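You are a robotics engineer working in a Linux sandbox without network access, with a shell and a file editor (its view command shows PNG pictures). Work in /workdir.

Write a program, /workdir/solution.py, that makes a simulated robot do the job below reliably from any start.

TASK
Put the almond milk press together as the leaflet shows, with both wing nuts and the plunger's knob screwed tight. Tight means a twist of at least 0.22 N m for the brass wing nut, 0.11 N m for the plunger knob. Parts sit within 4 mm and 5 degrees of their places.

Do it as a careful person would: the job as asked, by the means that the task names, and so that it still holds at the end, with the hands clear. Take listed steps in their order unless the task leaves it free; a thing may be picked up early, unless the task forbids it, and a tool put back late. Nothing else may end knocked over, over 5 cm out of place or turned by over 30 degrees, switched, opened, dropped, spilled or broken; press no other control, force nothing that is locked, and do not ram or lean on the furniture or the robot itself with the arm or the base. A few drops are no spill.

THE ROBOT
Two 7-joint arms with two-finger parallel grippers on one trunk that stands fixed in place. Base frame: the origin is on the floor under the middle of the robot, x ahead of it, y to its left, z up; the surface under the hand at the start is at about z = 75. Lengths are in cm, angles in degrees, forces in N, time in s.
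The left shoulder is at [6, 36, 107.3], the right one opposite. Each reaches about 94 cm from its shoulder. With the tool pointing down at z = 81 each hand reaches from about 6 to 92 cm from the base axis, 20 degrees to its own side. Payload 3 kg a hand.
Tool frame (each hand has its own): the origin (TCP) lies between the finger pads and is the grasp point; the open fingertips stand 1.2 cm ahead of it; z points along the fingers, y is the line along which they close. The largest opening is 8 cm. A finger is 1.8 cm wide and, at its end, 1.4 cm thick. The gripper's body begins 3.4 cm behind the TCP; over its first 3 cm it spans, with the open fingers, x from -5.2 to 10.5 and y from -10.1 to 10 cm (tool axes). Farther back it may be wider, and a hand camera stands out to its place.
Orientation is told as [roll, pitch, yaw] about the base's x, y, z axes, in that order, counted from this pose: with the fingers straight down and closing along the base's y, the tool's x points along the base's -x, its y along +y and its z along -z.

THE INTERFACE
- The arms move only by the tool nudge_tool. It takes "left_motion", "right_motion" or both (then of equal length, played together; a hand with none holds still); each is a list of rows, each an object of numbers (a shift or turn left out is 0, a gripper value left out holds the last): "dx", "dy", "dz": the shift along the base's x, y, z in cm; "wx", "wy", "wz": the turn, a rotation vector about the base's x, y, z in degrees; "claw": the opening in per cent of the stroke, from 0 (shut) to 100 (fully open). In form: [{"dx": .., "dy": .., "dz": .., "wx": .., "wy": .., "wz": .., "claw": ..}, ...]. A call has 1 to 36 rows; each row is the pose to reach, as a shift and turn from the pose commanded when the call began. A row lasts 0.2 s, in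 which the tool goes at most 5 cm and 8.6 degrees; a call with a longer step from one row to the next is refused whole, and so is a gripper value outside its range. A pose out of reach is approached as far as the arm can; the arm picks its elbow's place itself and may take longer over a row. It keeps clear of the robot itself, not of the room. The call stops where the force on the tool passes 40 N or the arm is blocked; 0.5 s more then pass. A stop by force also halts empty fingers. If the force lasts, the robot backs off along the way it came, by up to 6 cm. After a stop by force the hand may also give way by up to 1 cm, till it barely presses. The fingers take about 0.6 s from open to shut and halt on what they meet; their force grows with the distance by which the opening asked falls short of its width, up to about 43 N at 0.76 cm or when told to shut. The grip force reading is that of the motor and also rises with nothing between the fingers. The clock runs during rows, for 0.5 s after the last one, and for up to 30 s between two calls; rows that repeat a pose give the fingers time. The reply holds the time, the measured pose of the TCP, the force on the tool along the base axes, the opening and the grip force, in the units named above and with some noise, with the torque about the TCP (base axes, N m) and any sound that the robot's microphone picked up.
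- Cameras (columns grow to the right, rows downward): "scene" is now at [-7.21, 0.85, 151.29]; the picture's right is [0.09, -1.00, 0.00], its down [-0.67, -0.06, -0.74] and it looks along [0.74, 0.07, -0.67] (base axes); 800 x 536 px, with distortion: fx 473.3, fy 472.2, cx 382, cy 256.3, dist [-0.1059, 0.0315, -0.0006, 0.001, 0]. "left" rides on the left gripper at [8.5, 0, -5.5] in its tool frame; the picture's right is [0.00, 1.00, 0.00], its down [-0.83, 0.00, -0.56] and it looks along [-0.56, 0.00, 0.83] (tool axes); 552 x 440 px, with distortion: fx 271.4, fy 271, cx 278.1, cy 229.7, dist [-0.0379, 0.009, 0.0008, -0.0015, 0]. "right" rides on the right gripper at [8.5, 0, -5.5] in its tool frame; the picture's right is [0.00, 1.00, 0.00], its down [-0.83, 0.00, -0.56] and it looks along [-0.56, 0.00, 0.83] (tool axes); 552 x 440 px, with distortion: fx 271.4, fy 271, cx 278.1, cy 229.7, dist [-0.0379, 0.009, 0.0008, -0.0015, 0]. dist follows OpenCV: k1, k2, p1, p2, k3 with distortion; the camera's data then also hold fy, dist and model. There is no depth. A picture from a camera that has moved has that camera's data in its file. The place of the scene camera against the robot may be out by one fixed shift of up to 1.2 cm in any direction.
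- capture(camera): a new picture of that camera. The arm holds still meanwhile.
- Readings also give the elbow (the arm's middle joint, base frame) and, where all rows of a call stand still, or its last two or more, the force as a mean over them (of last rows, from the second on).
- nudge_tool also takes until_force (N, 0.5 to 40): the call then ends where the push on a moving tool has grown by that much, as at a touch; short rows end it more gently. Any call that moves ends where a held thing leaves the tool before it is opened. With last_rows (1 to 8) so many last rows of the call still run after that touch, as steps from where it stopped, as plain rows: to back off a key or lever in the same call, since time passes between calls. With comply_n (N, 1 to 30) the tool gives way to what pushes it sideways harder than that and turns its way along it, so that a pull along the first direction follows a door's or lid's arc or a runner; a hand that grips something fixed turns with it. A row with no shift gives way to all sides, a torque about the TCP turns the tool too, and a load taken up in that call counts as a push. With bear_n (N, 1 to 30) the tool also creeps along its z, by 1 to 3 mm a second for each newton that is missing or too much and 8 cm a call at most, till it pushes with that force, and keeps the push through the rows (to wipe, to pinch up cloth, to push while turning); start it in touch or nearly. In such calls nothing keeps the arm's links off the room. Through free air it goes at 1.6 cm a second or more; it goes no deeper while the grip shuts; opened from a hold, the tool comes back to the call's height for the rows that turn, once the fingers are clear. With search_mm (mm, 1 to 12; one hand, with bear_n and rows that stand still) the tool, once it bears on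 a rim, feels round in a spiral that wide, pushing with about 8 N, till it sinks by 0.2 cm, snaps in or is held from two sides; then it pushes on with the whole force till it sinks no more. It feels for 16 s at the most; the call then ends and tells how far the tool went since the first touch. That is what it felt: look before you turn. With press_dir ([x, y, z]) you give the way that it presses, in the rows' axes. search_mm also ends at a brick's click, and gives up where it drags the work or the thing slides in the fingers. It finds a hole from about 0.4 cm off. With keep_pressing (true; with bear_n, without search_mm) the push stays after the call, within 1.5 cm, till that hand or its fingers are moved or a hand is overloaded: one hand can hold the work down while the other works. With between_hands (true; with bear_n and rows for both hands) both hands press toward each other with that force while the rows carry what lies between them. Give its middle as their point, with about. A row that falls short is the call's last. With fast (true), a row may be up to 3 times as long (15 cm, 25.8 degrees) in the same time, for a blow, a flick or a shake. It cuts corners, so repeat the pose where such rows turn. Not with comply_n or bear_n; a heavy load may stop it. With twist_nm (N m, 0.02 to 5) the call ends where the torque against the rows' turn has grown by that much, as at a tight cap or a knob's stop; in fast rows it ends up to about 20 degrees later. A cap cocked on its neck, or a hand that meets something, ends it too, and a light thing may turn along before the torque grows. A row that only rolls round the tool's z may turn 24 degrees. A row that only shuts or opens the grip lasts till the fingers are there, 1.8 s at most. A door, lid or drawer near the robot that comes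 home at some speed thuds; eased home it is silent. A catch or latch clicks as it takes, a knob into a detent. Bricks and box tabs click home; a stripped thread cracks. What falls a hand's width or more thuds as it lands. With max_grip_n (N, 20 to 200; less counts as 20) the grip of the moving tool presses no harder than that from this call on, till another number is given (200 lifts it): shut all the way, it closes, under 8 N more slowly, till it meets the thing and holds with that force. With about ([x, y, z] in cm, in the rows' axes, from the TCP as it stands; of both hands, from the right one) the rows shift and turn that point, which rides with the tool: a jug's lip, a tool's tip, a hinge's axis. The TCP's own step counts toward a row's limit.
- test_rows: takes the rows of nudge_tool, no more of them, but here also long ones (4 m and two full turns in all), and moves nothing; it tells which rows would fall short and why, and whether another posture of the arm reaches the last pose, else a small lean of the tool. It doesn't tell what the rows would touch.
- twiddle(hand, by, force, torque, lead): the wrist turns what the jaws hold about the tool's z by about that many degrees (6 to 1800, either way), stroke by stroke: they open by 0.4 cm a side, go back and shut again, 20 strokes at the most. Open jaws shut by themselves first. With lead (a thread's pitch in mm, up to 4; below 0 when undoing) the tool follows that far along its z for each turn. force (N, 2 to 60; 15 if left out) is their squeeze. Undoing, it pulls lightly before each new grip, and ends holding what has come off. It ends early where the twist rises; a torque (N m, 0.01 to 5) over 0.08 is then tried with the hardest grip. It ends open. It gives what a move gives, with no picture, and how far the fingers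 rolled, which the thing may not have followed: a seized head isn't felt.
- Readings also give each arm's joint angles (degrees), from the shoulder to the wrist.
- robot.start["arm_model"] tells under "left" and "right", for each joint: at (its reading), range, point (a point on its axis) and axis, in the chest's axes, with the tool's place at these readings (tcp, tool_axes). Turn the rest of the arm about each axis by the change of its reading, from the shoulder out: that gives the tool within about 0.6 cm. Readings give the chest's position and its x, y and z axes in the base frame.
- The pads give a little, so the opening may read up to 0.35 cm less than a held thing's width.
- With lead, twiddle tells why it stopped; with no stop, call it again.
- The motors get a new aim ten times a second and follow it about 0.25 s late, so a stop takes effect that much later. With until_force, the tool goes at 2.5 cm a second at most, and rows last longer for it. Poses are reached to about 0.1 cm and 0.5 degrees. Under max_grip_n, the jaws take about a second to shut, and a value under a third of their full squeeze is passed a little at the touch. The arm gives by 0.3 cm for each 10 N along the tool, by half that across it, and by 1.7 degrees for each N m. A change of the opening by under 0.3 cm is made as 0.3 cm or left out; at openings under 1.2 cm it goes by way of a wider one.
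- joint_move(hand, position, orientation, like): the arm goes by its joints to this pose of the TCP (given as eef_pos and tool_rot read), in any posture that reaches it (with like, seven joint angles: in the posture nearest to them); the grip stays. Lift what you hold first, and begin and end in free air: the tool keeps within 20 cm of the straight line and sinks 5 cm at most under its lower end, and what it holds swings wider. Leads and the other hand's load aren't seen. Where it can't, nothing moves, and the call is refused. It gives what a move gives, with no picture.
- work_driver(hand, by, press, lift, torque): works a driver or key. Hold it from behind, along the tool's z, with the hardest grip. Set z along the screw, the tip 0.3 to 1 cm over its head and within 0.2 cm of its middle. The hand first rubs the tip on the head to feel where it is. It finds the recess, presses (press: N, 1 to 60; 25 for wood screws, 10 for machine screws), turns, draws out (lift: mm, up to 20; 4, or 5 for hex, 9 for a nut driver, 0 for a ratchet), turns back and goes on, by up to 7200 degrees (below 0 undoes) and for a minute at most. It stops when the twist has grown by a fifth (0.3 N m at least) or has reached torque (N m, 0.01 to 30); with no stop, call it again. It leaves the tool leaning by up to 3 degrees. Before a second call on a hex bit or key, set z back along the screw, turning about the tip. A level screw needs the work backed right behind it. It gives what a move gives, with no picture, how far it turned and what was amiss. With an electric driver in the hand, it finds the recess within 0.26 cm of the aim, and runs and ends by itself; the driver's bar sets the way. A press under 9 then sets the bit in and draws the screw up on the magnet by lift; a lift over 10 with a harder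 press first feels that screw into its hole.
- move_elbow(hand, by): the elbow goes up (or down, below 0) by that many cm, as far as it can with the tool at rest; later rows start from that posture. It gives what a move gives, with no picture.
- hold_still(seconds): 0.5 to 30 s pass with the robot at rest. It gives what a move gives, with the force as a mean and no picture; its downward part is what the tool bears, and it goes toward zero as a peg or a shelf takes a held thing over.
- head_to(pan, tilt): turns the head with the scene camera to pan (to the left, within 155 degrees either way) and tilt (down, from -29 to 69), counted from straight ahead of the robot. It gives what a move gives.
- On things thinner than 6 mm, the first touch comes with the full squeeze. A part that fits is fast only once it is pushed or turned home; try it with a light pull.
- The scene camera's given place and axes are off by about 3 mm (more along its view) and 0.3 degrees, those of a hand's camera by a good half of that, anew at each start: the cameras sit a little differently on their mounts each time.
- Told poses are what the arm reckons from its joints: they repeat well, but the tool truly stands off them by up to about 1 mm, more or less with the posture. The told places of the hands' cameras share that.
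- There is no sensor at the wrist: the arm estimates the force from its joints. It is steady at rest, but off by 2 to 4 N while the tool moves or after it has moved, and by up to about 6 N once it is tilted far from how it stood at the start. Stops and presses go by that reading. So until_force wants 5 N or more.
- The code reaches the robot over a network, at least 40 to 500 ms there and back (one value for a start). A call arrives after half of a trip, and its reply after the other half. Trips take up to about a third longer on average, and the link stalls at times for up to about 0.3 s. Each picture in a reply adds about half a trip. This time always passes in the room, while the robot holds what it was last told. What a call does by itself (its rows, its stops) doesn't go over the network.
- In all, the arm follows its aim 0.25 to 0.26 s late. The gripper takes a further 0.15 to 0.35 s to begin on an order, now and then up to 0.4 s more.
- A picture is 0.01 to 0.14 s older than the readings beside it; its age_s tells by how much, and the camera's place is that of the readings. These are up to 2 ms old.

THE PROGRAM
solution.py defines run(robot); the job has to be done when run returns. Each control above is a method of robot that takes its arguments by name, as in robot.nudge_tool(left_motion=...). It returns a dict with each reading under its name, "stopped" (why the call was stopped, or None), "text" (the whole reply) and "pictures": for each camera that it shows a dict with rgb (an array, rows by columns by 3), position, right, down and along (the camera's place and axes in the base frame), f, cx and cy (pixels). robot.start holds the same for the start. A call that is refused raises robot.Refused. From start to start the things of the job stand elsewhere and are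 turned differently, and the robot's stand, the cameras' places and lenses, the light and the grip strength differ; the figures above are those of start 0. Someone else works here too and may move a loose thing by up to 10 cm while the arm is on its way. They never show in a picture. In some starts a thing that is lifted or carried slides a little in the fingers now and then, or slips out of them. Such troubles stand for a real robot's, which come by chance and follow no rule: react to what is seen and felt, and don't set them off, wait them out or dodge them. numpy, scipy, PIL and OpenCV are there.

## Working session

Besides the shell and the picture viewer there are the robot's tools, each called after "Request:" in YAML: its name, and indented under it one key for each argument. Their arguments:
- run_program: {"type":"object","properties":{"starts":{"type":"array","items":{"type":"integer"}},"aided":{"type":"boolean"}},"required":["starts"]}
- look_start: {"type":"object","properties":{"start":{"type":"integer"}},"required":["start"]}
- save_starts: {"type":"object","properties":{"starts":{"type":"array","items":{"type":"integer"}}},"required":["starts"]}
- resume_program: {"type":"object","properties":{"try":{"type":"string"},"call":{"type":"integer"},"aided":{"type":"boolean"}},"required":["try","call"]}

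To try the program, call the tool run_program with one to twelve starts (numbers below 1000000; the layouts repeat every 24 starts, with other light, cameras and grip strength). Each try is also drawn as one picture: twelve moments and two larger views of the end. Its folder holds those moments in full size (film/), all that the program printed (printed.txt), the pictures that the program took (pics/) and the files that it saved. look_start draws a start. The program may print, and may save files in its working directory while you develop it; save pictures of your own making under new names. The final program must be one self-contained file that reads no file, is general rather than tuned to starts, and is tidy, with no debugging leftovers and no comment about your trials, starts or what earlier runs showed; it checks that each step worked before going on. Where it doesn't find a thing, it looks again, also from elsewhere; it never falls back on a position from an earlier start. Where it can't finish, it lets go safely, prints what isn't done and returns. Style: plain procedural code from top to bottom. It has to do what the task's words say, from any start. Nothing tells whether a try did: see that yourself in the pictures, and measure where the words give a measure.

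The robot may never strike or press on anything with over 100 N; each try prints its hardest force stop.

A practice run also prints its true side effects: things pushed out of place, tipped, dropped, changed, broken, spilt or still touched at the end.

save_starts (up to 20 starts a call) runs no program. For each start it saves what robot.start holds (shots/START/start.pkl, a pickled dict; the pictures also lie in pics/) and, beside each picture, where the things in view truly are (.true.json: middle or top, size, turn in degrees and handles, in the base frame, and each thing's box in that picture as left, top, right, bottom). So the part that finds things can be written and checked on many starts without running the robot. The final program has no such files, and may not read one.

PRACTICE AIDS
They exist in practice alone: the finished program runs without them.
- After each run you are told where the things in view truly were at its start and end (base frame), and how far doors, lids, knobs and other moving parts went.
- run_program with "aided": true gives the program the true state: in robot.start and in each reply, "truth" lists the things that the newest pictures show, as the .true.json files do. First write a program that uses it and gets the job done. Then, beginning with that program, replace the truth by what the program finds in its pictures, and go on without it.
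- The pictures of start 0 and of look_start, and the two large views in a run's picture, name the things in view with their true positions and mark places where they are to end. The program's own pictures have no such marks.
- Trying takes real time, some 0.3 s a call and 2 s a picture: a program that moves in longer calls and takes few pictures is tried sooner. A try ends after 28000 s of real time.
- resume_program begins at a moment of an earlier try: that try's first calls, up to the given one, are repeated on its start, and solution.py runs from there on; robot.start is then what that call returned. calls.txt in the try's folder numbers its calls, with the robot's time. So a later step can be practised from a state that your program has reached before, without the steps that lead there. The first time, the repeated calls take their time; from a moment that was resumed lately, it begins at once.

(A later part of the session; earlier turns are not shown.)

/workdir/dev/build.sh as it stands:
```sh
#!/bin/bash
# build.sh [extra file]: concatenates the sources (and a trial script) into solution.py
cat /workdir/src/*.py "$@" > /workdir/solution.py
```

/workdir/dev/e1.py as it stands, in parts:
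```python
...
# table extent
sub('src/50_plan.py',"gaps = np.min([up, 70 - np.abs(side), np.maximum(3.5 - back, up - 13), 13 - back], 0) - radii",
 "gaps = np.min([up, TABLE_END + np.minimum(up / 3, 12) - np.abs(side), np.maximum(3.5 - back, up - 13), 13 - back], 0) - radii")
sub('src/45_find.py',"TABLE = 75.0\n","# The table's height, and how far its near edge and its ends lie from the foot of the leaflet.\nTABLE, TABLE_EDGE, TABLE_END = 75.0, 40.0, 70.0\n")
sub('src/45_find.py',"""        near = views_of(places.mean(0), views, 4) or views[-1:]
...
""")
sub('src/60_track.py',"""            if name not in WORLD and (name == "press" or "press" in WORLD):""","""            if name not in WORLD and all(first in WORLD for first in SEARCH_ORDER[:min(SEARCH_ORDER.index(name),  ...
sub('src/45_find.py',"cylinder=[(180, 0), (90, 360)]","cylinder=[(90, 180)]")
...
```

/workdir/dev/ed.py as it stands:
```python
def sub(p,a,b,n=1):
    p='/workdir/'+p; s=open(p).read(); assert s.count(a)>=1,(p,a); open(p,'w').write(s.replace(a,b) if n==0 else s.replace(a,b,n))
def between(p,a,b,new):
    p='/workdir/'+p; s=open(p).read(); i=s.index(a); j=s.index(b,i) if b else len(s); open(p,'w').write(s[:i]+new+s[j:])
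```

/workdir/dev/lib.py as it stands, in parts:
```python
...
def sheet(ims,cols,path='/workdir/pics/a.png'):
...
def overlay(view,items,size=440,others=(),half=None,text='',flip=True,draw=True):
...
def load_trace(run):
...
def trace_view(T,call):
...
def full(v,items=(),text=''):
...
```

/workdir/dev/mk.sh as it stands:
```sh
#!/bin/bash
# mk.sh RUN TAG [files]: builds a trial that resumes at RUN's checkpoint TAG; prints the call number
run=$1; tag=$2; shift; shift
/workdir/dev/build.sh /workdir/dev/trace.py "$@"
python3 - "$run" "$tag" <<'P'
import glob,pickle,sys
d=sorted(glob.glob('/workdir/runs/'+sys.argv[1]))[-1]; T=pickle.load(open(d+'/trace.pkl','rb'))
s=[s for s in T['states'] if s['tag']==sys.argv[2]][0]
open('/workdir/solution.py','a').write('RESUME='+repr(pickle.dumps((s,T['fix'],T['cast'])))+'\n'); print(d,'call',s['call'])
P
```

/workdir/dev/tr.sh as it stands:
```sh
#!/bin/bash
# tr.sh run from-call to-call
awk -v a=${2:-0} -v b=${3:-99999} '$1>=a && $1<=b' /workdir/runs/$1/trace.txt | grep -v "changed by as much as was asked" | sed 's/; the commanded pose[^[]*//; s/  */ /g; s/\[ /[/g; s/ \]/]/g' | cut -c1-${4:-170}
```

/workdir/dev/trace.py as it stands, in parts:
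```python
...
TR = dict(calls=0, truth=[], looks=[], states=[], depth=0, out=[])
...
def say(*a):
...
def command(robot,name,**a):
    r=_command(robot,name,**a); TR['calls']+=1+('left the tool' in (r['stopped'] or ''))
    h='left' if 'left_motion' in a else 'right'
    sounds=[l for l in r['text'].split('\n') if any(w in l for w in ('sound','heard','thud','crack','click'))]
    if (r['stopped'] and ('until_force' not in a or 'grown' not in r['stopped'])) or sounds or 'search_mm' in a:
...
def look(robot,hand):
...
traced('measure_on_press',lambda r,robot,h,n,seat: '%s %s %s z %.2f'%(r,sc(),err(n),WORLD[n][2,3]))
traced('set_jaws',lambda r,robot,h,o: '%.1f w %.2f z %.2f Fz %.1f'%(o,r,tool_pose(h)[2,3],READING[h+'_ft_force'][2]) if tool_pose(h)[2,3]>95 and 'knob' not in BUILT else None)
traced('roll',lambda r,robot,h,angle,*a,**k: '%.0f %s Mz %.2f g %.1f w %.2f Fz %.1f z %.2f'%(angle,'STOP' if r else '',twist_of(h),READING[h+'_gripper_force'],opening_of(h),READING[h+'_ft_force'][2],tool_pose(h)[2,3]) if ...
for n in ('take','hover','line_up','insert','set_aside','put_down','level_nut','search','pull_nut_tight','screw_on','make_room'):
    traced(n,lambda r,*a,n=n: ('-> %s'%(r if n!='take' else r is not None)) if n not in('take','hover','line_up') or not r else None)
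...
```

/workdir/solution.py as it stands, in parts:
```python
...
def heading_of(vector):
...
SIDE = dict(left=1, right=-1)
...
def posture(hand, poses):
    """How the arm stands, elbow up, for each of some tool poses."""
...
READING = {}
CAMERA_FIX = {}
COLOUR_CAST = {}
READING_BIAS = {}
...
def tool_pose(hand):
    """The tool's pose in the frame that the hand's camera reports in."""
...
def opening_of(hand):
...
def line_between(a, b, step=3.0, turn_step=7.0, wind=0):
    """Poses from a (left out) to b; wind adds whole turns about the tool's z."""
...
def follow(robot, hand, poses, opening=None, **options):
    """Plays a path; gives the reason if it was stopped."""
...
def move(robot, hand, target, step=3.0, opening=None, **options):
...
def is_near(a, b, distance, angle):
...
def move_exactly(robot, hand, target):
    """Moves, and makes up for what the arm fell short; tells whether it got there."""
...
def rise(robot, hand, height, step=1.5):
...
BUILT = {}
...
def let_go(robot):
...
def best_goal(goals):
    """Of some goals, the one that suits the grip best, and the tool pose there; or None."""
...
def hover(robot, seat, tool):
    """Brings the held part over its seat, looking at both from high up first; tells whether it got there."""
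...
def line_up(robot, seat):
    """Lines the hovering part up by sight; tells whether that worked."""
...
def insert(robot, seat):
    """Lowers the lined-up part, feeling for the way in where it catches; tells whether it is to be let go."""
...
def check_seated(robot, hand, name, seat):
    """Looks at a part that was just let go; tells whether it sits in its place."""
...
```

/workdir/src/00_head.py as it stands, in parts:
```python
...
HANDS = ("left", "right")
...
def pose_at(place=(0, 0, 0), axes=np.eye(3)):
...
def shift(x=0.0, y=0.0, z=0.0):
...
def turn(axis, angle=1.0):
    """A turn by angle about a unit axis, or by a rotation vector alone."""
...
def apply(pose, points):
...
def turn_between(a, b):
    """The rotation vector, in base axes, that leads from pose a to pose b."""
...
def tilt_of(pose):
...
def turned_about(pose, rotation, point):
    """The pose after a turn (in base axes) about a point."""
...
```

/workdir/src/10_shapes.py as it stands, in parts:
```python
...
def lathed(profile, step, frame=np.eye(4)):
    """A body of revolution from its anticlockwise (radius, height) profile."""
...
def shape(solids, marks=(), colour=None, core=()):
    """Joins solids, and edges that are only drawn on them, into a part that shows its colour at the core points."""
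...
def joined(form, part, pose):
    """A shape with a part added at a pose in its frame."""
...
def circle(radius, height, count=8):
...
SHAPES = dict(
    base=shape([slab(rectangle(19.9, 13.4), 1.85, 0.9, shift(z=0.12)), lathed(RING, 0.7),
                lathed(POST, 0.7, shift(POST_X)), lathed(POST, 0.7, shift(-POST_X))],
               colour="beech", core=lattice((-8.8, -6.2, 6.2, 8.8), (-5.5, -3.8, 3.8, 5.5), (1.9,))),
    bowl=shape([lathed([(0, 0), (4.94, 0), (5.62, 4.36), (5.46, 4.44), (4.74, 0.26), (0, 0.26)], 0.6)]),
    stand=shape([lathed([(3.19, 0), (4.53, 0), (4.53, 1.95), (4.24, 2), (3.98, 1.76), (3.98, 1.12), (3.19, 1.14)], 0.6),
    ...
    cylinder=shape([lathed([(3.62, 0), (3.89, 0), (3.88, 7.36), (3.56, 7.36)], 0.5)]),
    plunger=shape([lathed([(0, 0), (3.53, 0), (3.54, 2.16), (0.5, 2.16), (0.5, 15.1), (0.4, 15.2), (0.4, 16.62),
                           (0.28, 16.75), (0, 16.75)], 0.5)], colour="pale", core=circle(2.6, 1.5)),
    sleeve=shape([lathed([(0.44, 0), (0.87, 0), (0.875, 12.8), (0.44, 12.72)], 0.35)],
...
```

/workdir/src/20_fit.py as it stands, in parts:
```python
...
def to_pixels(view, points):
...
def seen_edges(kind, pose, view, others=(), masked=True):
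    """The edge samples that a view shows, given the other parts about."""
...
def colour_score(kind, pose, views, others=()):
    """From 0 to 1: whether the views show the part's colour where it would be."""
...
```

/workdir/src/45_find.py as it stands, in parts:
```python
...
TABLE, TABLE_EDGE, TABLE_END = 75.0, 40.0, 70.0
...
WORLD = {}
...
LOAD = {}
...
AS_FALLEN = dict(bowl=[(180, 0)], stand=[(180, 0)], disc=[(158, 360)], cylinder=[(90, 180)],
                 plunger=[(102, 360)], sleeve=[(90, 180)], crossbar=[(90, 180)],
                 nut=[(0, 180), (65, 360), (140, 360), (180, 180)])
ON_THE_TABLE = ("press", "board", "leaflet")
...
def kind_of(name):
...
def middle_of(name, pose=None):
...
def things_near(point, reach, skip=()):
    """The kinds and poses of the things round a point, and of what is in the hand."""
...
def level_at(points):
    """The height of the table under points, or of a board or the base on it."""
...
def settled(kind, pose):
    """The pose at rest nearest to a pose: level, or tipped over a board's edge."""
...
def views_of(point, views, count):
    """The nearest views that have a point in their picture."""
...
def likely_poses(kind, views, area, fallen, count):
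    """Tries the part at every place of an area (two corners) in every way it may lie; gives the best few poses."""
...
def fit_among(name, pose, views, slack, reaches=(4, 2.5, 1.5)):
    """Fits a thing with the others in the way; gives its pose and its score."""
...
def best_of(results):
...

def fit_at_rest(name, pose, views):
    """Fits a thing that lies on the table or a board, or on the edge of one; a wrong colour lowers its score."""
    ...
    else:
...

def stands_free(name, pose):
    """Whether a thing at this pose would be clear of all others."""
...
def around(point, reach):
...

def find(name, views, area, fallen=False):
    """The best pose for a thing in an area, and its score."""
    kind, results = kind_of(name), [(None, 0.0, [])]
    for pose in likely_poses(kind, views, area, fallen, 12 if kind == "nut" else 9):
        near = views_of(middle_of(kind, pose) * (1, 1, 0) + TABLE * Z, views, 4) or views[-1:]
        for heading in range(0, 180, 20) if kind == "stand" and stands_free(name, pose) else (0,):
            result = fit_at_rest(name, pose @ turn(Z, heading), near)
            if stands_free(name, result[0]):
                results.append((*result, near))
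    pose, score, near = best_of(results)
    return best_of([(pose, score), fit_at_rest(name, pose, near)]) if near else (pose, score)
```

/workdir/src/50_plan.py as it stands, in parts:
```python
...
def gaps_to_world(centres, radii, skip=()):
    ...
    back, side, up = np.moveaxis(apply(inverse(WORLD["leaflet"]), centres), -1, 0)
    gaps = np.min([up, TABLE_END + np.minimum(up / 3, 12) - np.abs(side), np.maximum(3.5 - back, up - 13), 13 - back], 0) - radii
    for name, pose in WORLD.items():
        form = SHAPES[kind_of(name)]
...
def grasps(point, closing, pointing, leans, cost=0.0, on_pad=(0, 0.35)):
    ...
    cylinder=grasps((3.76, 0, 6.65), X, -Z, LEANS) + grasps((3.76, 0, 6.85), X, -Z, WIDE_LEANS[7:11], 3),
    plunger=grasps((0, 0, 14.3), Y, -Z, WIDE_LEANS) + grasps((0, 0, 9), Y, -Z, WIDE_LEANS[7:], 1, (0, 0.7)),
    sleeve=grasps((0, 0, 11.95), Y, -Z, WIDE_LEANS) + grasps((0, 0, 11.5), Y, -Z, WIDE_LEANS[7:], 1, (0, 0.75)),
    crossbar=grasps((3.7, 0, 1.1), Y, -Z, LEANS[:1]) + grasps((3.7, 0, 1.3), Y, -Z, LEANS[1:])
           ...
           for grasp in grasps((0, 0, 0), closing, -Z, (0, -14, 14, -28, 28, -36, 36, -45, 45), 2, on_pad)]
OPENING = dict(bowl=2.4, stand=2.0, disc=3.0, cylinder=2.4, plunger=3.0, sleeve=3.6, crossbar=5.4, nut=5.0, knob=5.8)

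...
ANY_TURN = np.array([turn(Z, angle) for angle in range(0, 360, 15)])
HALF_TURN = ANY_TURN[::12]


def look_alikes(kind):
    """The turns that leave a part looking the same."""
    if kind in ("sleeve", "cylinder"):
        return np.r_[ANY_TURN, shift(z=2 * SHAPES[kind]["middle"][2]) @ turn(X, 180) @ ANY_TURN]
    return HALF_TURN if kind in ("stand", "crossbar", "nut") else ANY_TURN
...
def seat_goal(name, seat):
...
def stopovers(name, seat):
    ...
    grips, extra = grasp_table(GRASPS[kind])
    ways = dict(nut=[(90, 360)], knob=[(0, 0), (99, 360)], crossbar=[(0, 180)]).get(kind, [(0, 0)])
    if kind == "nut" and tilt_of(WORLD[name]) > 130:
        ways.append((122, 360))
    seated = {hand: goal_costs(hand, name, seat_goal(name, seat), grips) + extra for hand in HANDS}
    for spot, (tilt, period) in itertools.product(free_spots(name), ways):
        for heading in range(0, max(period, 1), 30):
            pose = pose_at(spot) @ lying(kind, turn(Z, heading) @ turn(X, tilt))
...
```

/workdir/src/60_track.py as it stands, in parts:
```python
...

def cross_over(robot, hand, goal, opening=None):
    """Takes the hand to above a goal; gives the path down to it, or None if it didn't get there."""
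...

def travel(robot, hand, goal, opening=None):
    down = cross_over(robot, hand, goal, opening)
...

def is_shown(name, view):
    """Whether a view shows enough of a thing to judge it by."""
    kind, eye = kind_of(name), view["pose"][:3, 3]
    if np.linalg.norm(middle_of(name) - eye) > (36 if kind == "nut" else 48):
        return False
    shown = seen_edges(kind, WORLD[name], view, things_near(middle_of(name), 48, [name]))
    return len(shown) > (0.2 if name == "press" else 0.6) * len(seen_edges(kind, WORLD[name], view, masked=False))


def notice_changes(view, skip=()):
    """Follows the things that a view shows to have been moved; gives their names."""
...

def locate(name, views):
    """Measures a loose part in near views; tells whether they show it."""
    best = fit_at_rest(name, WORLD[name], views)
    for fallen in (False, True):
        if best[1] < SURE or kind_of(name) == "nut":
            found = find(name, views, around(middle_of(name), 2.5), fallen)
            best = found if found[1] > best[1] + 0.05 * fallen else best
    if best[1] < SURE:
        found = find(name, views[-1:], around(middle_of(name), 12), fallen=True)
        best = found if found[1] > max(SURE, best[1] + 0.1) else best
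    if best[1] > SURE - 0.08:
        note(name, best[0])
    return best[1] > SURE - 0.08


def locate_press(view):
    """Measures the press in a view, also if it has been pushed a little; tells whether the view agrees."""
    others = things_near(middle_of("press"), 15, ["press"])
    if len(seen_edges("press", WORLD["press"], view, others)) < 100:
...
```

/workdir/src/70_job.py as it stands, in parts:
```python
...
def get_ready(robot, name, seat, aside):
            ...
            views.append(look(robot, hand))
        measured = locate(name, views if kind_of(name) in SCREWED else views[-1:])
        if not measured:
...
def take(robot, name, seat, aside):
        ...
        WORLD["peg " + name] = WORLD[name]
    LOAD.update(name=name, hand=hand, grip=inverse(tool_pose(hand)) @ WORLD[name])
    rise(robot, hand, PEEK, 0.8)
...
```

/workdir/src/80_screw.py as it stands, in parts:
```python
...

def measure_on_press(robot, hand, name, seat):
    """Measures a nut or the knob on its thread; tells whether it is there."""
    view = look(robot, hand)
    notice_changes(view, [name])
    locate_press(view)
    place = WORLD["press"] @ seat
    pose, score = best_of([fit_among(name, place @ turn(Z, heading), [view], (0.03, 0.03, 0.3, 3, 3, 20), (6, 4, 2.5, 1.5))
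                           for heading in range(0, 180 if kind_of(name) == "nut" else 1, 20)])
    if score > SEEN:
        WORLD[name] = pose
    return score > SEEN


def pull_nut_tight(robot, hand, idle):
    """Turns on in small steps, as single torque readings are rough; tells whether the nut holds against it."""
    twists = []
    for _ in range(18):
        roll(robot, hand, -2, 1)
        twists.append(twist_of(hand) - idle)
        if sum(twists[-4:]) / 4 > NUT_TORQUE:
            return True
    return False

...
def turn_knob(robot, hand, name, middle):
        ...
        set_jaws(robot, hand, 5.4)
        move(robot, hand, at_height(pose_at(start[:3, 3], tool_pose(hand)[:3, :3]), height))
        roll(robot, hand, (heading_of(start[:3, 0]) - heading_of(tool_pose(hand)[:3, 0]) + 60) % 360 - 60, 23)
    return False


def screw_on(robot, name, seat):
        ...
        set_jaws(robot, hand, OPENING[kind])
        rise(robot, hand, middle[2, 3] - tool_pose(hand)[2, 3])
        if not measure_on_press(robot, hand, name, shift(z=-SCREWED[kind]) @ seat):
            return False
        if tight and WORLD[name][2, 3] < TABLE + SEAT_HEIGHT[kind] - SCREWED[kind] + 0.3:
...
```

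View /workdir/pics/a.png

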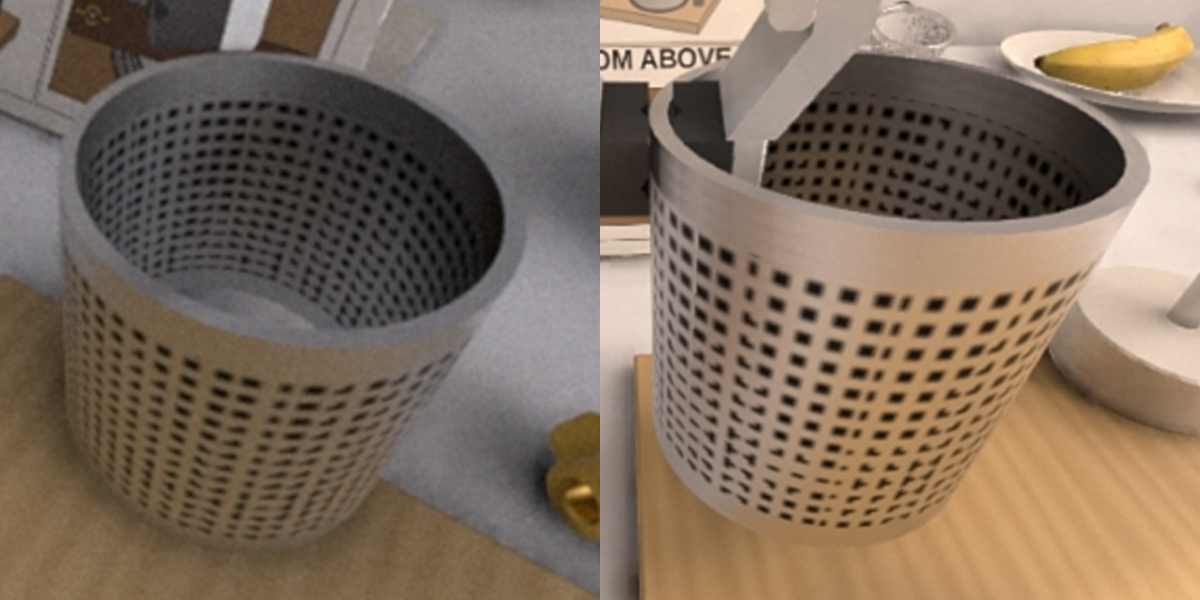

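```bash
cd /workdir/dev; cat > e2.py <<'E'
from ed import *
sub('src/50_plan.py',"""    if kind in ("sleeve", "cylinder"):
        return np.r_""","""    if kind in REVERSIBLE:
        return np.r_""")
sub('src/50_plan.py',"HALF_TURN = ANY_TURN[::12]\n","HALF_TURN = ANY_TURN[::12]\nREVERSIBLE = (\"sleeve\", \"cylinder\")\n")
sub('src/70_job.py',"""    LOAD.update(name=name, hand=hand, grip""","""    if kind in REVERSIBLE and (tool[:3, 3] - middle_of(name)) @ WORLD[name][:3, 2] < 0:
        WORLD[name] = WORLD[name] @ look_alikes(kind)[-1]
    LOAD.update(name=name, hand=hand, grip""")
between('src/45_find.py',"def fit_at_rest","def stands_free",'''def with_colour(name, pose, score, views):
    """A fit, its score lowered if the colour is wrong."""
    others = things_near(middle_of(name, pose), 15, [name])
    return pose, score * min(1.0, 0.4 + colour_score(kind_of(name), pose, views, others))


def fit_at_rest(name, pose, views):
    """Fits a thing that lies on the table or a board, or on the edge of one."""
    kind = kind_of(name)
    if kind in ON_THE_TABLE:
        return fit_among(name, pose, views, (0.5, 0.5, 0.003, 0.02, 0.02, 3), (6, 4, 2.5, 1.5))
    if kind == "nut":
        pose, score = fit_among(name, pose, views, (1, 1, 0.08, 10, 10, 20), (4, 2.5, 2, 1.5))
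    else:
        pose, score = fit_among(name, pose, views, (1, 1, 0.03, 2, 2, 20))
        rest = settled(kind, pose)
        if np.linalg.norm(turn_between(rest, pose)) > 2.5 or abs(rest[2, 3] - pose[2, 3]) > 0.1:
            pose, score = best_of([(pose, score), fit_among(name, rest, views, (1, 1, 0.03, 2, 2, 20))])
    return with_colour(name, pose, score, views)


def fit_leaning(name, pose, views):
    """Fits a thing that may have fallen onto another; as it is free to move any way, its score counts for less."""
    middle = middle_of(name, pose)
    starts = [shift(z=0.8) @ turned_about(pose, turn(axis, 10), middle) for axis in circle(1, 0, 6)]
    pose, score = best_of([fit_among(name, start, views, (1, 1, 1, 12, 12, 20), (10, 7, 4, 2.5, 1.5)) for start in [pose, *starts]])
    points = apply(pose, SHAPES[kind_of(name)]["edges"][:, :3])
    return with_colour(name, pose, (score - 0.1) * (-0.4 < np.min(points[:, 2] - level_at(points)) < 2.2), views)


def share_shown(name, pose, view):
    """How much of a thing's outline and creases a view would show."""
    kind = kind_of(name)
    shown = seen_edges(kind, pose, view, things_near(middle_of(name, pose), 30, [name]))
    return len(shown) / max(len(seen_edges(kind, pose, view, masked=False)), 1)


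''')
between('src/45_find.py',"def find(name",None,'''def find(name, views, area, fallen=False):
    """The best pose for a thing in an area, and its score."""
    kind, results = kind_of(name), [(None, 0.0, [])]
    for pose in likely_poses(kind, views, area, fallen, 12 if kind == "nut" else 9):
        near = views_of(middle_of(kind, pose) * (1, 1, 0) + TABLE * Z, views, 4) or views[-1:]
        for heading in range(0, 180, 20) if kind == "stand" and stands_free(name, pose) else (0,):
            result = fit_at_rest(name, pose @ turn(Z, heading), near)
            if stands_free(name, result[0]) and max(share_shown(name, result[0], view) for view in near) > 0.35:
                results.append((*result, near))
    pose, score, near = best_of(results)
    if near:
        pose, score = best_of([(pose, score), fit_at_rest(name, pose, near)])
    if near and fallen and score < 0.6 and kind not in ON_THE_TABLE:
        pose, score = best_of([(pose, score), fit_leaning(name, pose, near)])
    return pose, score
''')
between('src/60_track.py',"def is_shown","def notice_changes",'''def is_shown(name, view):
    """Whether a view shows enough of a thing to judge it by."""
    near = np.linalg.norm(middle_of(name) - view["pose"][:3, 3]) < (36 if kind_of(name) == "nut" else 48)
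    return near and share_shown(name, WORLD[name], view) > (0.2 if name == "press" else 0.6)


''')
between('src/60_track.py',"def locate(name","def locate_press",'''def locate(name, views):
    """Measures a loose part, a large one by the nearest views alone; tells whether they show it."""
    distances = np.array([np.linalg.norm(view["pose"][:3, 3] - middle_of(name)) for view in views])
    near = list(itertools.compress(views, (distances < 1.3 * distances.min()) | (kind_of(name) in SCREWED)))
    rough = fit_among(name, WORLD[name], views[:1], (1, 1, 0.03, 2, 2, 20), (10, 7, 4, 2.5))[0]
    best = best_of([fit_at_rest(name, start, near) for start in (WORLD[name], rough)])
    for reach, fallen, margin in ((2.5, False, 0), (2.5, True, 0.05), (12, True, 0.1)):
        if best[1] < SURE or (kind_of(name) == "nut" and reach < 5):
            pose, score = find(name, views, around(middle_of(name), reach), fallen)
            if score > SEEN:
                pose, score = fit_at_rest(name, pose, near)
            best = (pose, score) if score > max(best[1] + margin, SURE * (reach > 5)) else best
    if best[1] > SURE - 0.08:
        note(name, best[0])
    return best[1] > SURE - 0.08


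''')
sub('src/70_job.py',"locate(name, views if kind_of(name) in SCREWED else views[-1:])","locate(name, views)")
sub('src/50_plan.py',"""grasps((0, 0, 9), Y, -Z, WIDE_LEANS[7:], 1, (0, 0.7)),""","""grasps((0, 0, 9), Y, -Z, WIDE_LEANS[7:], 1, (0, 0.7))
    + grasps((0, 0, 4.5), Y, -Z, WIDE_LEANS[3:], 2, (0, 0.7)),""")
sub('src/50_plan.py',"""    ways = dict(nut=[(90, 360)], knob=[(0, 0), (99, 360)], crossbar=[(0, 180)]).get(kind, [(0, 0)])
    if kind == "nut" and tilt_of(WORLD[name]) > 130:
        ways.append((122, 360))
""","""    ways = dict(nut=[(90, 360)], knob=[(0, 0), (99, 360)], crossbar=[(0, 180)]).get(kind, [(0, 0)])
    if kind == "nut" and tilt_of(WORLD[name]) > 130:
        ways.append((122, 360))
    if kind in ("plunger", *REVERSIBLE) and tilt_of(WORLD[name]) > 45:
        ways += AS_FALLEN[kind]
""")
E
python3 e2.py; cat > t15.py <<'E'
from lib import *
T=load_trace('023_start7'); vs=[trace_view(T,c) for c in (122,124)]
print(locate('cylinder',vs),middle_of('cylinder'),tilt_of(WORLD['cylinder']))
T=load_trace('023_start5')
vs=[trace_view(T,c) for c in (143,146)]
t=time.time(); p,s=find('plunger',vs,around((78,-35),17),True); print(s,middle_of('plunger',p),tilt_of(p),time.time()-t)
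vs=[trace_view(T,c) for c in (167,170)]; WORLD['plunger']=p
print(locate('plunger',vs),middle_of('plunger'),tilt_of(WORLD['plunger']),fit_at_rest('plunger',WORLD['plunger'],vs)[1], WORLD['plunger'][:3,3])
seat=seat_of('plunger'); t=time.time()
g=[seat_goal('plunger',seat)]; r=best_pick('plunger',g,{}); print(r[:2])
g+=stopovers('plunger',seat); r=best_pick('plunger',g,{}); print(r[:3],len(g),time.time()-t)
for h in HANDS: print(h,ways_to_take('plunger',h)[2][:5])
E
python3 t15.py
```

```text
True [ 88.051 -37.687  79.665] 0.20822917746434272
0.44040725986828105 [ 91.946 -38.898  77.146] 100.91042351363143 4.3421125411987305
False [ 91.946 -38.898  77.146] 100.91042351363143 0.3519244281682325 [ 83.969 -36.901  78.731]
(inf, None)
(inf, None, None) 41 5.007366418838501
left []
right []
```

```bash
cd /workdir/dev; cat > t15.py <<'E'
from lib import *
ims=[]
B,S=np.meshgrid(np.arange(28,-6,-0.2),np.arange(72,-72,-0.2),indexing='ij')
for s in (7,0,5,4,1,8,9,18):
    T=load_trace('023_start%d'%s); L=T['states'][0]['world']['leaflet']
    P=apply(L,np.stack([B,S,0*B+1],-1)); out=np.zeros(B.shape+(3,),np.uint8); best=np.full(B.shape,1e9)
    for l in T['looks'][:8]:
        v=trace_view(T,l['call']); u=to_pixels(v,P).astype(np.float32)
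        ok=(cv2.remap(v['free'],u,None,cv2.INTER_LINEAR)>0.9); d=np.linalg.norm(P-v['pose'][:3,3],axis=-1)+1e9*~ok
        im=cv2.remap(np.ascontiguousarray(v['rgb'][...,::-1]),u,None,cv2.INTER_LINEAR); m=d<best; out[m]=im[m]; best=np.minimum(best,d)
    for b in (0,3.5,13): cv2.line(out,(0,int((28-b)*5)),(720,int((28-b)*5)),(0,0,255),1)
    for sd in range(-70,71,10): cv2.line(out,(int((72-sd)*5),160),(int((72-sd)*5),170),(255,0,0),1)
    ims.append(out)
sheet(ims,2)
E
python3 t15.py
```

```text
(no output)
```

View /workdir/pics/a.png

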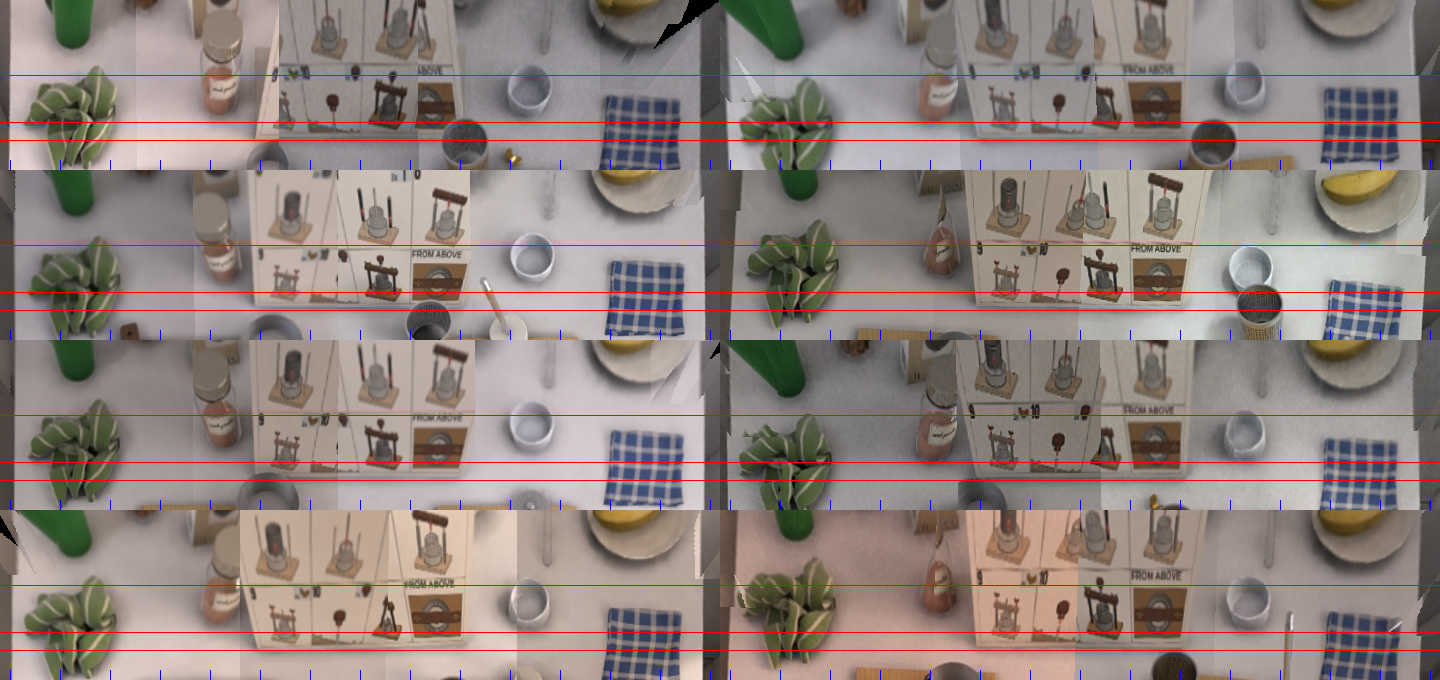

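```bash
cd /workdir/dev; cat > t15.py <<'E'
from lib import *
T=load_trace('023_start5')
vs=[trace_view(T,c) for c in (146,167,170)]
SHAPES['plunger']=shape([lathed([(0,1.7),(3.05,1.7),(3.05, 0), (3.53, 0), (3.54, 2.16), (0.5, 2.16), (0.5, 15.1), (0.4, 15.2), (0.4, 16.62),(0.28, 16.75), (0, 16.75)], 0.5)], colour="pale", core=circle(2.6, 1.5))
res=[]
for hd in range(60,90,3):
    R=turn(Z,hd)@turn(X,92); p=pose_at((92.3,-39.4,78.3))@R@pose_at(-SHAPES['plunger']['middle'])
    res.append(fit_among('plunger',p,vs,(.3,.3,.3,3,3,3),(6,4,2.5,1.5)))
p,s=best_of(res); print(s,middle_of('plunger',p),tilt_of(p))
sheet([overlay(v,[('plunger',p)],520,draw=d) for d in (True,False) for v in vs],3)
p,s=find('plunger',vs[1:],around((92,-39),2.5),True); print(s,middle_of('plunger',p),tilt_of(p))
print(fit_leaning('plunger',p,vs[1:])[1])
E
python3 t15.py
```

```text
0.4844738846999607 [ 92.255 -39.394  78.3  ] 91.40223294370246
0.38584306520184275 [ 92.29  -39.375  78.142] 91.5912473195278
0.3842394465014417
```

View /workdir/pics/a.png

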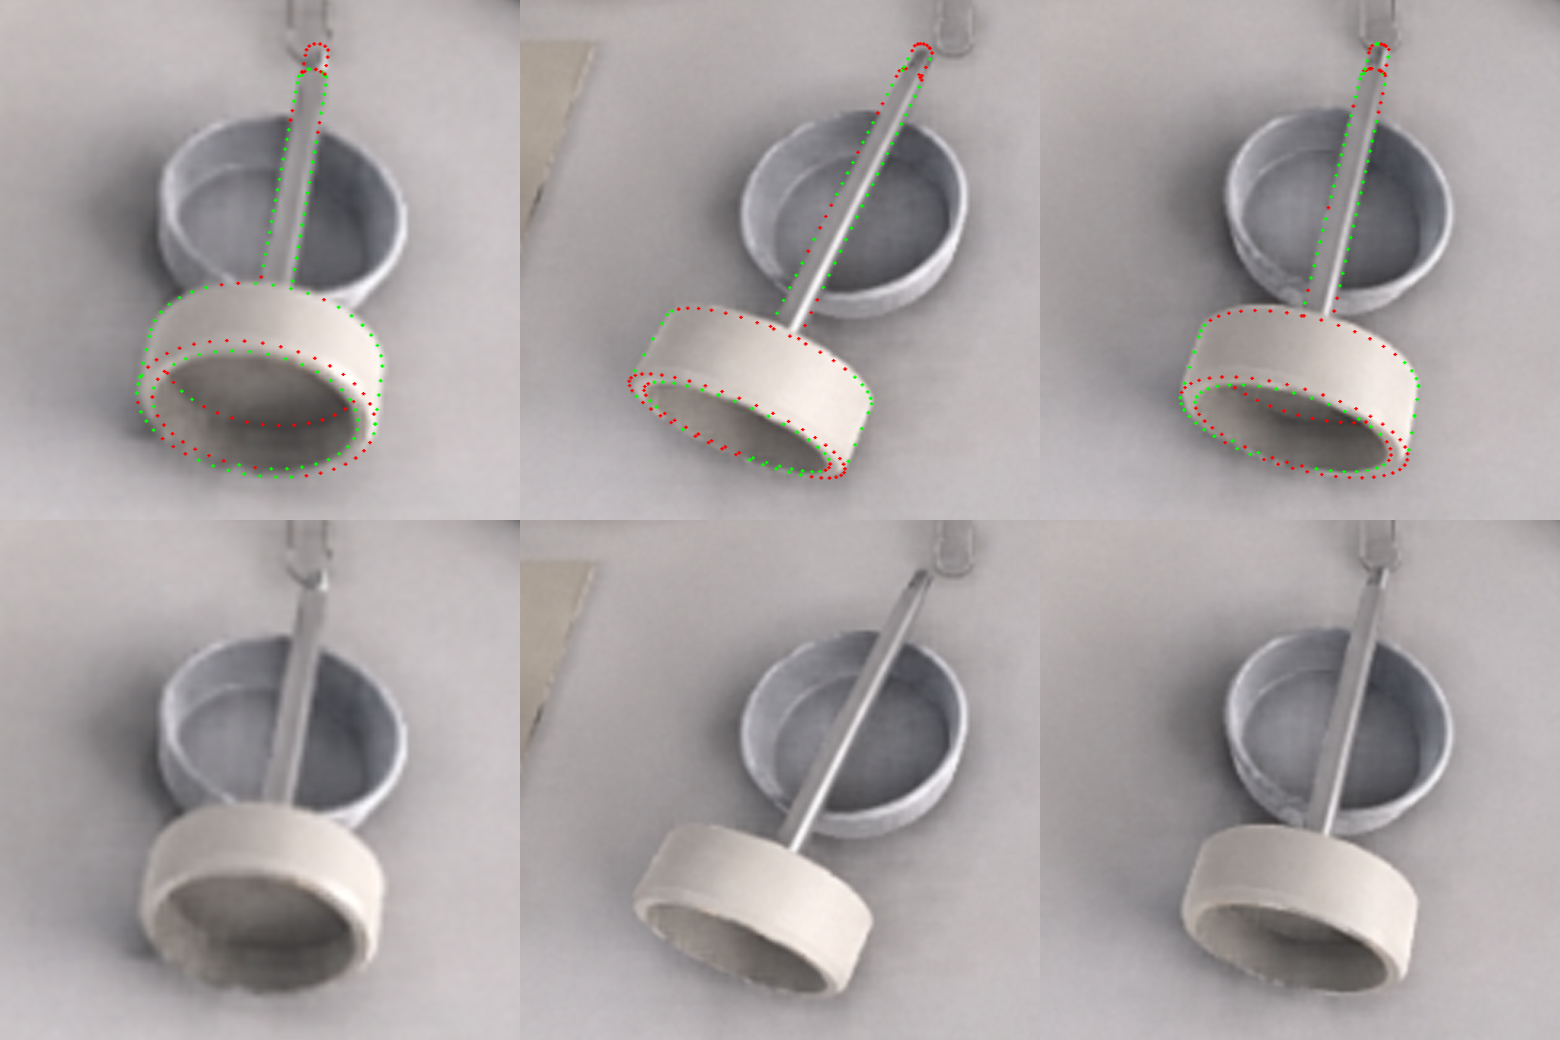

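```bash
cd /workdir/dev; cat > e3.py <<'E'
from ed import *
sub('src/10_shapes.py',"""    plunger=shape([lathed([(0, 0), (3.53, 0), (3.54, 2.16), (0.5, 2.16), (0.5, 15.1), (0.4, 15.2), (0.4, 16.62),
                           (0.28, 16.75), (0, 16.75)], 0.5)], colour="pale", core=circle(2.6, 1.5)),""",
"""    plunger=shape([lathed([(0, 1.75), (3.05, 1.75), (3.05, 0), (3.38, 0), (3.53, 0.15), (3.54, 2.16), (0.5, 2.16), (0.5, 15.1),
                           (0.4, 15.2), (0.4, 16.62), (0.28, 16.75), (0, 16.75)], 0.5)], colour="pale", core=circle(2.6, 1.5)),""")
sub('src/45_find.py','''"""Fits a thing that may have fallen onto another; as it is free to move any way, its score counts for less."""''','''"""Fits a thing that may have fallen onto another."""''')
sub('src/45_find.py',"(score - 0.1) * (-0.4","score * (-0.4")
sub('src/45_find.py',"""        pose, score = best_of([(pose, score), fit_leaning(name, pose, near)])
""","""        leaning = fit_leaning(name, pose, near)
        pose, score = leaning if leaning[1] > score + 0.08 else (pose, score)
""")
sub('src/50_plan.py',"""    gaps = np.min([up, TABLE_END + np.minimum(up / 3, 12) - np.abs(side), np.maximum(3.5 - back, up - 13), 13 - back], 0) - radii
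""","""    row = np.maximum(3.5 - back, np.minimum(up - 3.5, np.maximum(up - 13, -side)))
    gaps = np.min([up, TABLE_END + np.minimum(up / 3, 12) - np.abs(side), row, 13 - back], 0) - radii
""")
sub('src/50_plan.py',"""    + grasps((0, 0, 4.5), Y, -Z, WIDE_LEANS[3:], 2, (0, 0.7)),""","""    + grasps((0, 0, 4.5), Y, -Z, WIDE_LEANS[3:], 2, (0, 0.7)) + grasps((3.0, 0, 1.08), Z, -X, LEANS[:1], 4),""")
sub('src/50_plan.py',"plunger=3.0, sleeve=3.6","plunger=3.4, sleeve=3.6")
between('src/60_track.py',"def cross_over","def travel",'''def is_wound(hand):
    """Whether the shoulder has gone round the wrong way, which leaves the arm short of reach."""
    return np.abs(READING[hand + "_joint angles"][0:3:2]).max() > 125


def cross_over(robot, hand, goal, opening=None):
    """Takes the hand to above a goal; gives the path down to it, or None if it didn't get there."""
    other = HANDS[hand == "left"]
    if goal is not PARKED[hand] and not is_near(tool_pose(other), PARKED[other], 5, 20):
        travel(robot, other, PARKED[other])
    load = (LOAD["name"], LOAD["grip"]) if LOAD.get("hand") == hand else None
    for unwound in (False, True):
        spare, across, down = route(hand, tool_pose(hand), goal, opening or opening_of(hand), load)
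        if spare < -2 or follow(robot, hand, across, opening):
            return None
        if unwound or not is_wound(hand):
            break
        unwind(robot, hand, load)
    return line_between(tool_pose(hand), down[-1]) if is_near(tool_pose(hand), across[-1], 4, 15) else None


def unwind(robot, hand, load):
    """Brings the arm back to standing elbow up, high over the table."""
    spot = within_reach(hand, [pose_at((68, 36 * SIDE[hand], 117), tool_pose(hand)[:3, :3])])[0]
    spare, across, down = route(hand, tool_pose(hand), spot, opening_of(hand), load)
    if spare > -2 and not follow(robot, hand, across + down) and is_near(tool_pose(hand), spot, 8, 30):
        arm = posture(hand, spot[None])
        command(robot, "joint_move", hand=hand, position=READING[hand + "_eef_pos"], orientation=READING[hand + "_tool_rot"],
                like=[0, 15, 0, 90, 0, float(arm["bend"][0]), float(arm["roll"][0])])


''')
between('src/80_screw.py',"def measure_on_press","def pull_nut_tight",'''def measure_on_press(robot, hand, name, seat):
    """Measures a nut or the knob on its thread, if need be from a second side; tells whether it is there."""
    kind = kind_of(name)
    starts = [shift(z=-depth) @ seat @ turn(Z, heading) for depth in np.linspace(0, SCREWED[kind], 3)
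              for heading in range(0, 180 if kind == "nut" else 1, 20)]
    slack = (0.04, 0.04, 0.3, 3, 3, 20) if kind == "nut" else (0.1, 0.1, 0.3, 3, 3, 20)
    for angle in (0, 70):
        if angle:
            roll(robot, hand, angle, 22)
        view = look(robot, hand)
        notice_changes(view, [name])
        locate_press(view)
        pose, score = best_of([fit_among(name, WORLD["press"] @ start, [view], slack, (10, 6, 4, 2.5, 1.5)) for start in starts])
        if angle:
            roll(robot, hand, -angle, 22)
        if score > SEEN + 0.1 * (not angle):
            WORLD[name] = pose
            return True
    return False


''')
sub('src/80_screw.py',"""        move(robot, hand, at_height(pose_at(start[:3, 3], tool_pose(hand)[:3, :3]), height))
        roll(robot, hand, (heading_of(start[:3, 0]) - heading_of(tool_pose(hand)[:3, 0]) + 60) % 360 - 60, 23)
""","""        roll(robot, hand, (heading_of(start[:3, 0]) - heading_of(tool_pose(hand)[:3, 0]) + 60) % 360 - 60, 23)
        move(robot, hand, at_height(start, height))
""")
sub('src/80_screw.py',"""        rise(robot, hand, middle[2, 3] - tool_pose(hand)[2, 3])
        if not measure_on_press(robot, hand, name, shift(z=-SCREWED[kind]) @ seat):
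""","""        move_exactly(robot, hand, at_height(tool_pose(hand), middle[2, 3]))
        if not measure_on_press(robot, hand, name, seat):
""")
sub('dev/trace.py',"""    h='left' if 'left_motion' in a else 'right'
""","""    h=a.get('hand') or ('left' if 'left_motion' in a else 'right')
    q=np.array(r[h+'_joint angles']); w=max(abs(q[0]),abs(q[2]))>90
    if w!=TR.get(h,False) or name=='joint_move': say('  ! joints',name,h,q,r[h+'_elbow'])
    TR[h]=w
    if 'out of reach' in r['text']: say('  short',[l[:200] for l in r['text'].split('\\n') if 'out of reach' in l][0].replace('out of reach, approached as far as the arm can','')[-110:])
""")
sub('dev/trace.py',"""'%.1f w %.2f z %.2f Fz %.1f'%(o,r,tool_pose(h)[2,3],READING[h+'_ft_force'][2])""","""'%.1f w %.2f z %.2f Fz %.1f Mz %.2f'%(o,r,tool_pose(h)[2,3],READING[h+'_ft_force'][2],twist_of(h))""")
sub('dev/trace.py',"'screw_on','make_room')","'screw_on','make_room','unwind')")
E
python3 e3.py; cat > t15.py <<'E'
from lib import *
T=load_trace('023_start5')
vs=[trace_view(T,c) for c in (143,146)]
t=time.time(); p,s=find('plunger',vs,around((78,-35),17),True); print(s,middle_of('plunger',p),tilt_of(p),time.time()-t)
vs=[trace_view(T,c) for c in (167,170)]; WORLD['plunger']=p
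print(locate('plunger',vs),middle_of('plunger'),tilt_of(WORLD['plunger']),fit_at_rest('plunger',WORLD['plunger'],vs)[1], WORLD['plunger'][:3,3])
seat=seat_of('plunger'); t=time.time()
g=[seat_goal('plunger',seat)]; r=best_pick('plunger',g,{}); print(r[:2])
g+=stopovers('plunger',seat); r=best_pick('plunger',g,{}); print(r[:3],len(g),time.time()-t)
for h in HANDS: print(h,ways_to_take('plunger',h)[2][:5])
E
python3 t15.py
cat > tt.py <<'E'
def run(robot):
    T=pickle.loads(RESUME); s,fix,cast=T; READING.update(robot.start); CAMERA_FIX.update(fix); COLOUR_CAST.update(cast); READING_BIAS.update(s['bias']); WORLD.update(s['world']); BUILT.update(s['built'])
    SHAPES['press']=SHAPES['base']
    for n,p in BUILT.items(): SHAPES['press']=joined(SHAPES['press'],SHAPES[kind_of(n)],p)
    LOAD.update(name='crossbar',hand='left',grip=np.array(GRIP))
    seat=seat_of('crossbar'); goal,tool=best_goal([seat_goal('crossbar',seat)])
    rise(robot,'left',3)
    say(hover(robot,seat,tool),line_up(robot,seat),insert(robot,seat)); let_go(robot); check_seated(robot,'left','crossbar',seat); say(READING['left_joint angles'])
E
./mk.sh 023_start0 crossbar /workdir/dev/tt.py; python3 - <<'E'
import pickle
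T=pickle.load(open('/workdir/runs/023_start0/trace.pkl','rb')); l=[l for l in T['looks'] if l['call']==270][0]
open('/workdir/solution.py','a').write('GRIP='+repr(l['load']['grip'].tolist())+'\n')
E
```

```text
0.6054561376891742 [ 92.159 -39.409  78.277] 92.29790479813327 4.702314853668213
True [ 92.253 -39.367  78.274] 91.64755211790612 0.5420849849918888 [ 84.27  -36.847  78.515]
(inf, None)
(np.float64(20.87029167662409), 'right', array([[ -0.274,  -0.953,   0.127,  84.875],
       [ -0.822,   0.301,   0.484, -38.795],
       [ -0.5  ,   0.029,  -0.866,  81.384],
       [  0.   ,   0.   ,   0.   ,   1.   ]])) 41 5.7050676345825195
left []
right [5.945 5.945]
/workdir/runs/023_start0 call 254
```

Request:
resume_program:
  try: "023_start0"
  call: 273

```text
start 0: the program ran to its end; ended at 572 s after 27 calls; force stops 0; side effects: press bar on the floor; picture: runs/025_start0/film.png
truly, at the start (base frame, cm): press base middle [75.0, 5.0, 84.0], turned -90.0 degrees; milk bowl middle [80.6, 27.7, 78.2], turned -90.0 degrees; white sieve stand middle [66.0, 27.3, 77.0], turned 0.0 degrees; sieve disc middle [66.1, -44.5, 75.8], turned 88.0 degrees; perforated cylinder middle [87.5, -21.1, 79.7], turned 116.0 degrees; plunger middle [60.3, -11.0, 83.9], turned 165.0 degrees; walnut crossbar middle [67.0, 52.5, 76.4], turned 158.0 degrees; black spacer sleeve middle [76.8, 38.0, 82.4], turned -90.0 degrees; black spacer sleeve middle [74.4, -26.1, 82.4], turned -86.0 degrees; plunger knob middle [61.5, -33.4, 77.8], turned -41.0 degrees; brass wing nut middle [81.7, 49.4, 75.9], turned 78.0 degrees; brass wing nut middle [84.9, 1.0, 75.8], turned 143.0 degrees; drying board middle [73.8, 34.5, 76.5], turned -90.0 degrees; drying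 board middle [74.8, -25.6, 76.5], turned -86.0 degrees
truly, at the end (base frame, cm): press base middle [73.0, 6.2, 84.0], turned -90.0 degrees; milk bowl middle [73.0, 6.3, 79.4], turned -93.0 degrees; white sieve stand middle [73.0, 6.5, 78.6], turned -61.0 degrees; perforated cylinder middle [73.0, 6.5, 82.7], turned 125.0 degrees; plunger middle [73.0, 6.6, 87.4], turned -32.0 degrees; black spacer sleeve middle [73.0, 14.1, 83.6], turned -106.0 degrees; black spacer sleeve middle [72.9, -1.6, 83.6], turned 151.0 degrees; plunger knob middle [61.5, -33.4, 77.8], turned -41.0 degrees; brass wing nut middle [81.7, 49.4, 75.9], turned 78.0 degrees; brass wing nut middle [66.6, 42.4, 76.7], turned 129.0 degrees; press leaflet middle [105.4, 2.9, 88.3], turned -92.0 degrees; drying board middle [74.8, -25.6, 76.5], turned -86.0 degrees; drying board middle [73.8, 34.5, 76.5], turned -90.0 degrees
```

```bash
cd /workdir/dev; ./tr.sh 025_start0 0 9999 170; ./mk.sh 023_start1 "screw knob"
```

```text
 0 491.7 best_goal final True left [73. 2.4 91.4] slant 0 span 66 swing -0 bend 61 roll -64
 1 492.6 ! joints nudge_tool left [163.8 -74.5 -92.6 70.3 -74.2 92.6 -36.6] [37.6, 36.59, 115.41]
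 1 492.6 short left hand : row 1 (row 1: joint 1 at its end (1 is at the shoulder); short by 0.8 cm and 0.0 degrees)
 2 494.1 short left hand : row 1 (row 1: joint 1 at its end (1 is at the shoulder); short by 0.4 cm and 0.0 degrees)
 3 495.0 short left hand : row 1 (row 1: joint 1 at its end (1 is at the shoulder); short by 2.6 cm and 0.0 degrees)
 3 495.0 unwind -> None
 5 496.7 measure_load True s0.82 w3.54 crossbar@[64.9 6.3 99.6] t0 grip [3.75 -0. 0.61 -0. 0. -1.]
 5 496.7 locate_press True s0.66 press@[72.9 6.2 84.1] t0 yaw 89.2
 5 496.7 measure_rod [0.19 0. 0.]
 6 499.0 short left hand : row 5 (row 5: joint 1 at its end (1 is at the shoulder); short by 1.6 cm and 0.0 degrees)
 8 500.2 measure_load True s0.86 w3.54 crossbar@[71.5 6.5 97.5] t0 grip [3.74 0. 0.62 -0. -0. -1.]
 9 501.3 short left hand : row 1 (row 1: joint 1 at its end (1 is at the shoulder); short by 1.4 cm and 0.0 degrees)
 10 502.2 short left hand : row 1 (row 1: joint 1 at its end (1 is at the shoulder); short by 1.3 cm and 0.0 degrees)
 11 503.1 short left hand : row 1 (row 1: joint 1 at its end (1 is at the shoulder); short by 1.3 cm and 0.0 degrees)
 11 503.1 move_exactly FAILED [1.19 -0.16 -0.26 0.05 0.31 -0.29]
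 11 503.1 line_up -> False
 12 505.1 feel_down of 2.80 short 1.84 F[-0.8, 1.5, 1.5] stop
 13 506.2 feel_down of 5.84 short 5.83 F[-0.9, 0.4, 0.2] stop
 14 507.8 feel_down of 5.93 short 5.64 F[-1.0, 1.1, -2.0] stop
 15 525.0 short left hand : row 3 (row 3: joint 1 at its end (1 is at the shoulder); short by 0.0 cm and 0.0 degrees)
 15 525.0 ! left {'bear_n': 10, 'search_mm': 3, 'press_dir': [0, 0, -1]} [] F [-4.8, 0.8, 7.6] z 96.47
 16 526.4 feel_down of 5.13 short 4.57 F[0.4, 0.0, 2.5] stop
 17 527.9 feel_down of 4.67 short 4.64 F[1.4, 0.1, 3.1] stop
 18 544.9 short left hand : row 3 (row 3: joint 1 at its end (1 is at the shoulder); short by 0.0 cm and 0.0 degrees)
 18 544.9 ! left {'bear_n': 10, 'search_mm': 3, 'press_dir': [0, 0, -1]} [] F [1.0, -1.2, 4.8] z 95.84
 19 546.0 feel_down of 4.50 short 4.51 F[0.3, -0.5, 3.0] stop
 20 547.4 feel_down of 4.61 short 4.65 F[-0.9, -1.8, 3.3] stop
 21 564.6 short left hand : row 3 (row 3: joint 1 at its end (1 is at the shoulder); short by 0.0 cm and 0.0 degrees)
 21 564.6 ! left {'bear_n': 10, 'search_mm': 3, 'press_dir': [0, 0, -1]} [] F [0.3, -2.3, 9.5] z 95.84
 22 565.8 feel_down of 4.50 short 4.54 F[0.2, 0.8, -0.2] stop
 23 567.1 feel_down of 4.64 short 4.69 F[-0.3, 0.4, -0.2] stop
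 24 569.1 short left hand : row 7 (row 7: joint 1 at its end (1 is at the shoulder); short by 0.3 cm and 0.0 degrees)
 24 569.1 insert -> False
 24 569.1 True False False
 25 570.6 ! left {} ['heard: thud'] F [0.1, -0.2, -0.1] z 98.07
 25 570.6 set_jaws 5.4 w 5.44 z 98.02 Fz -0.1 Mz -0.19
 26 571.4 short left hand : row 1 (row 1: joint 1 at its end (1 is at the shoulder); short by 0.6 cm and 0.0 degrees)
 27 571.4 locate_press True s0.86 press@[72.9 6.2 84.1] t0 yaw 89.2
 27 571.4 check_seated False s0.11 crossbar@[71.6 6.5 90.8] t0 off [0.36 1.29 0.]
 27 571.4 [163.8, -77.6, -88.7, 70.6, -79.3, 95.6, -36.8]
/workdir/runs/023_start1 call 527
```

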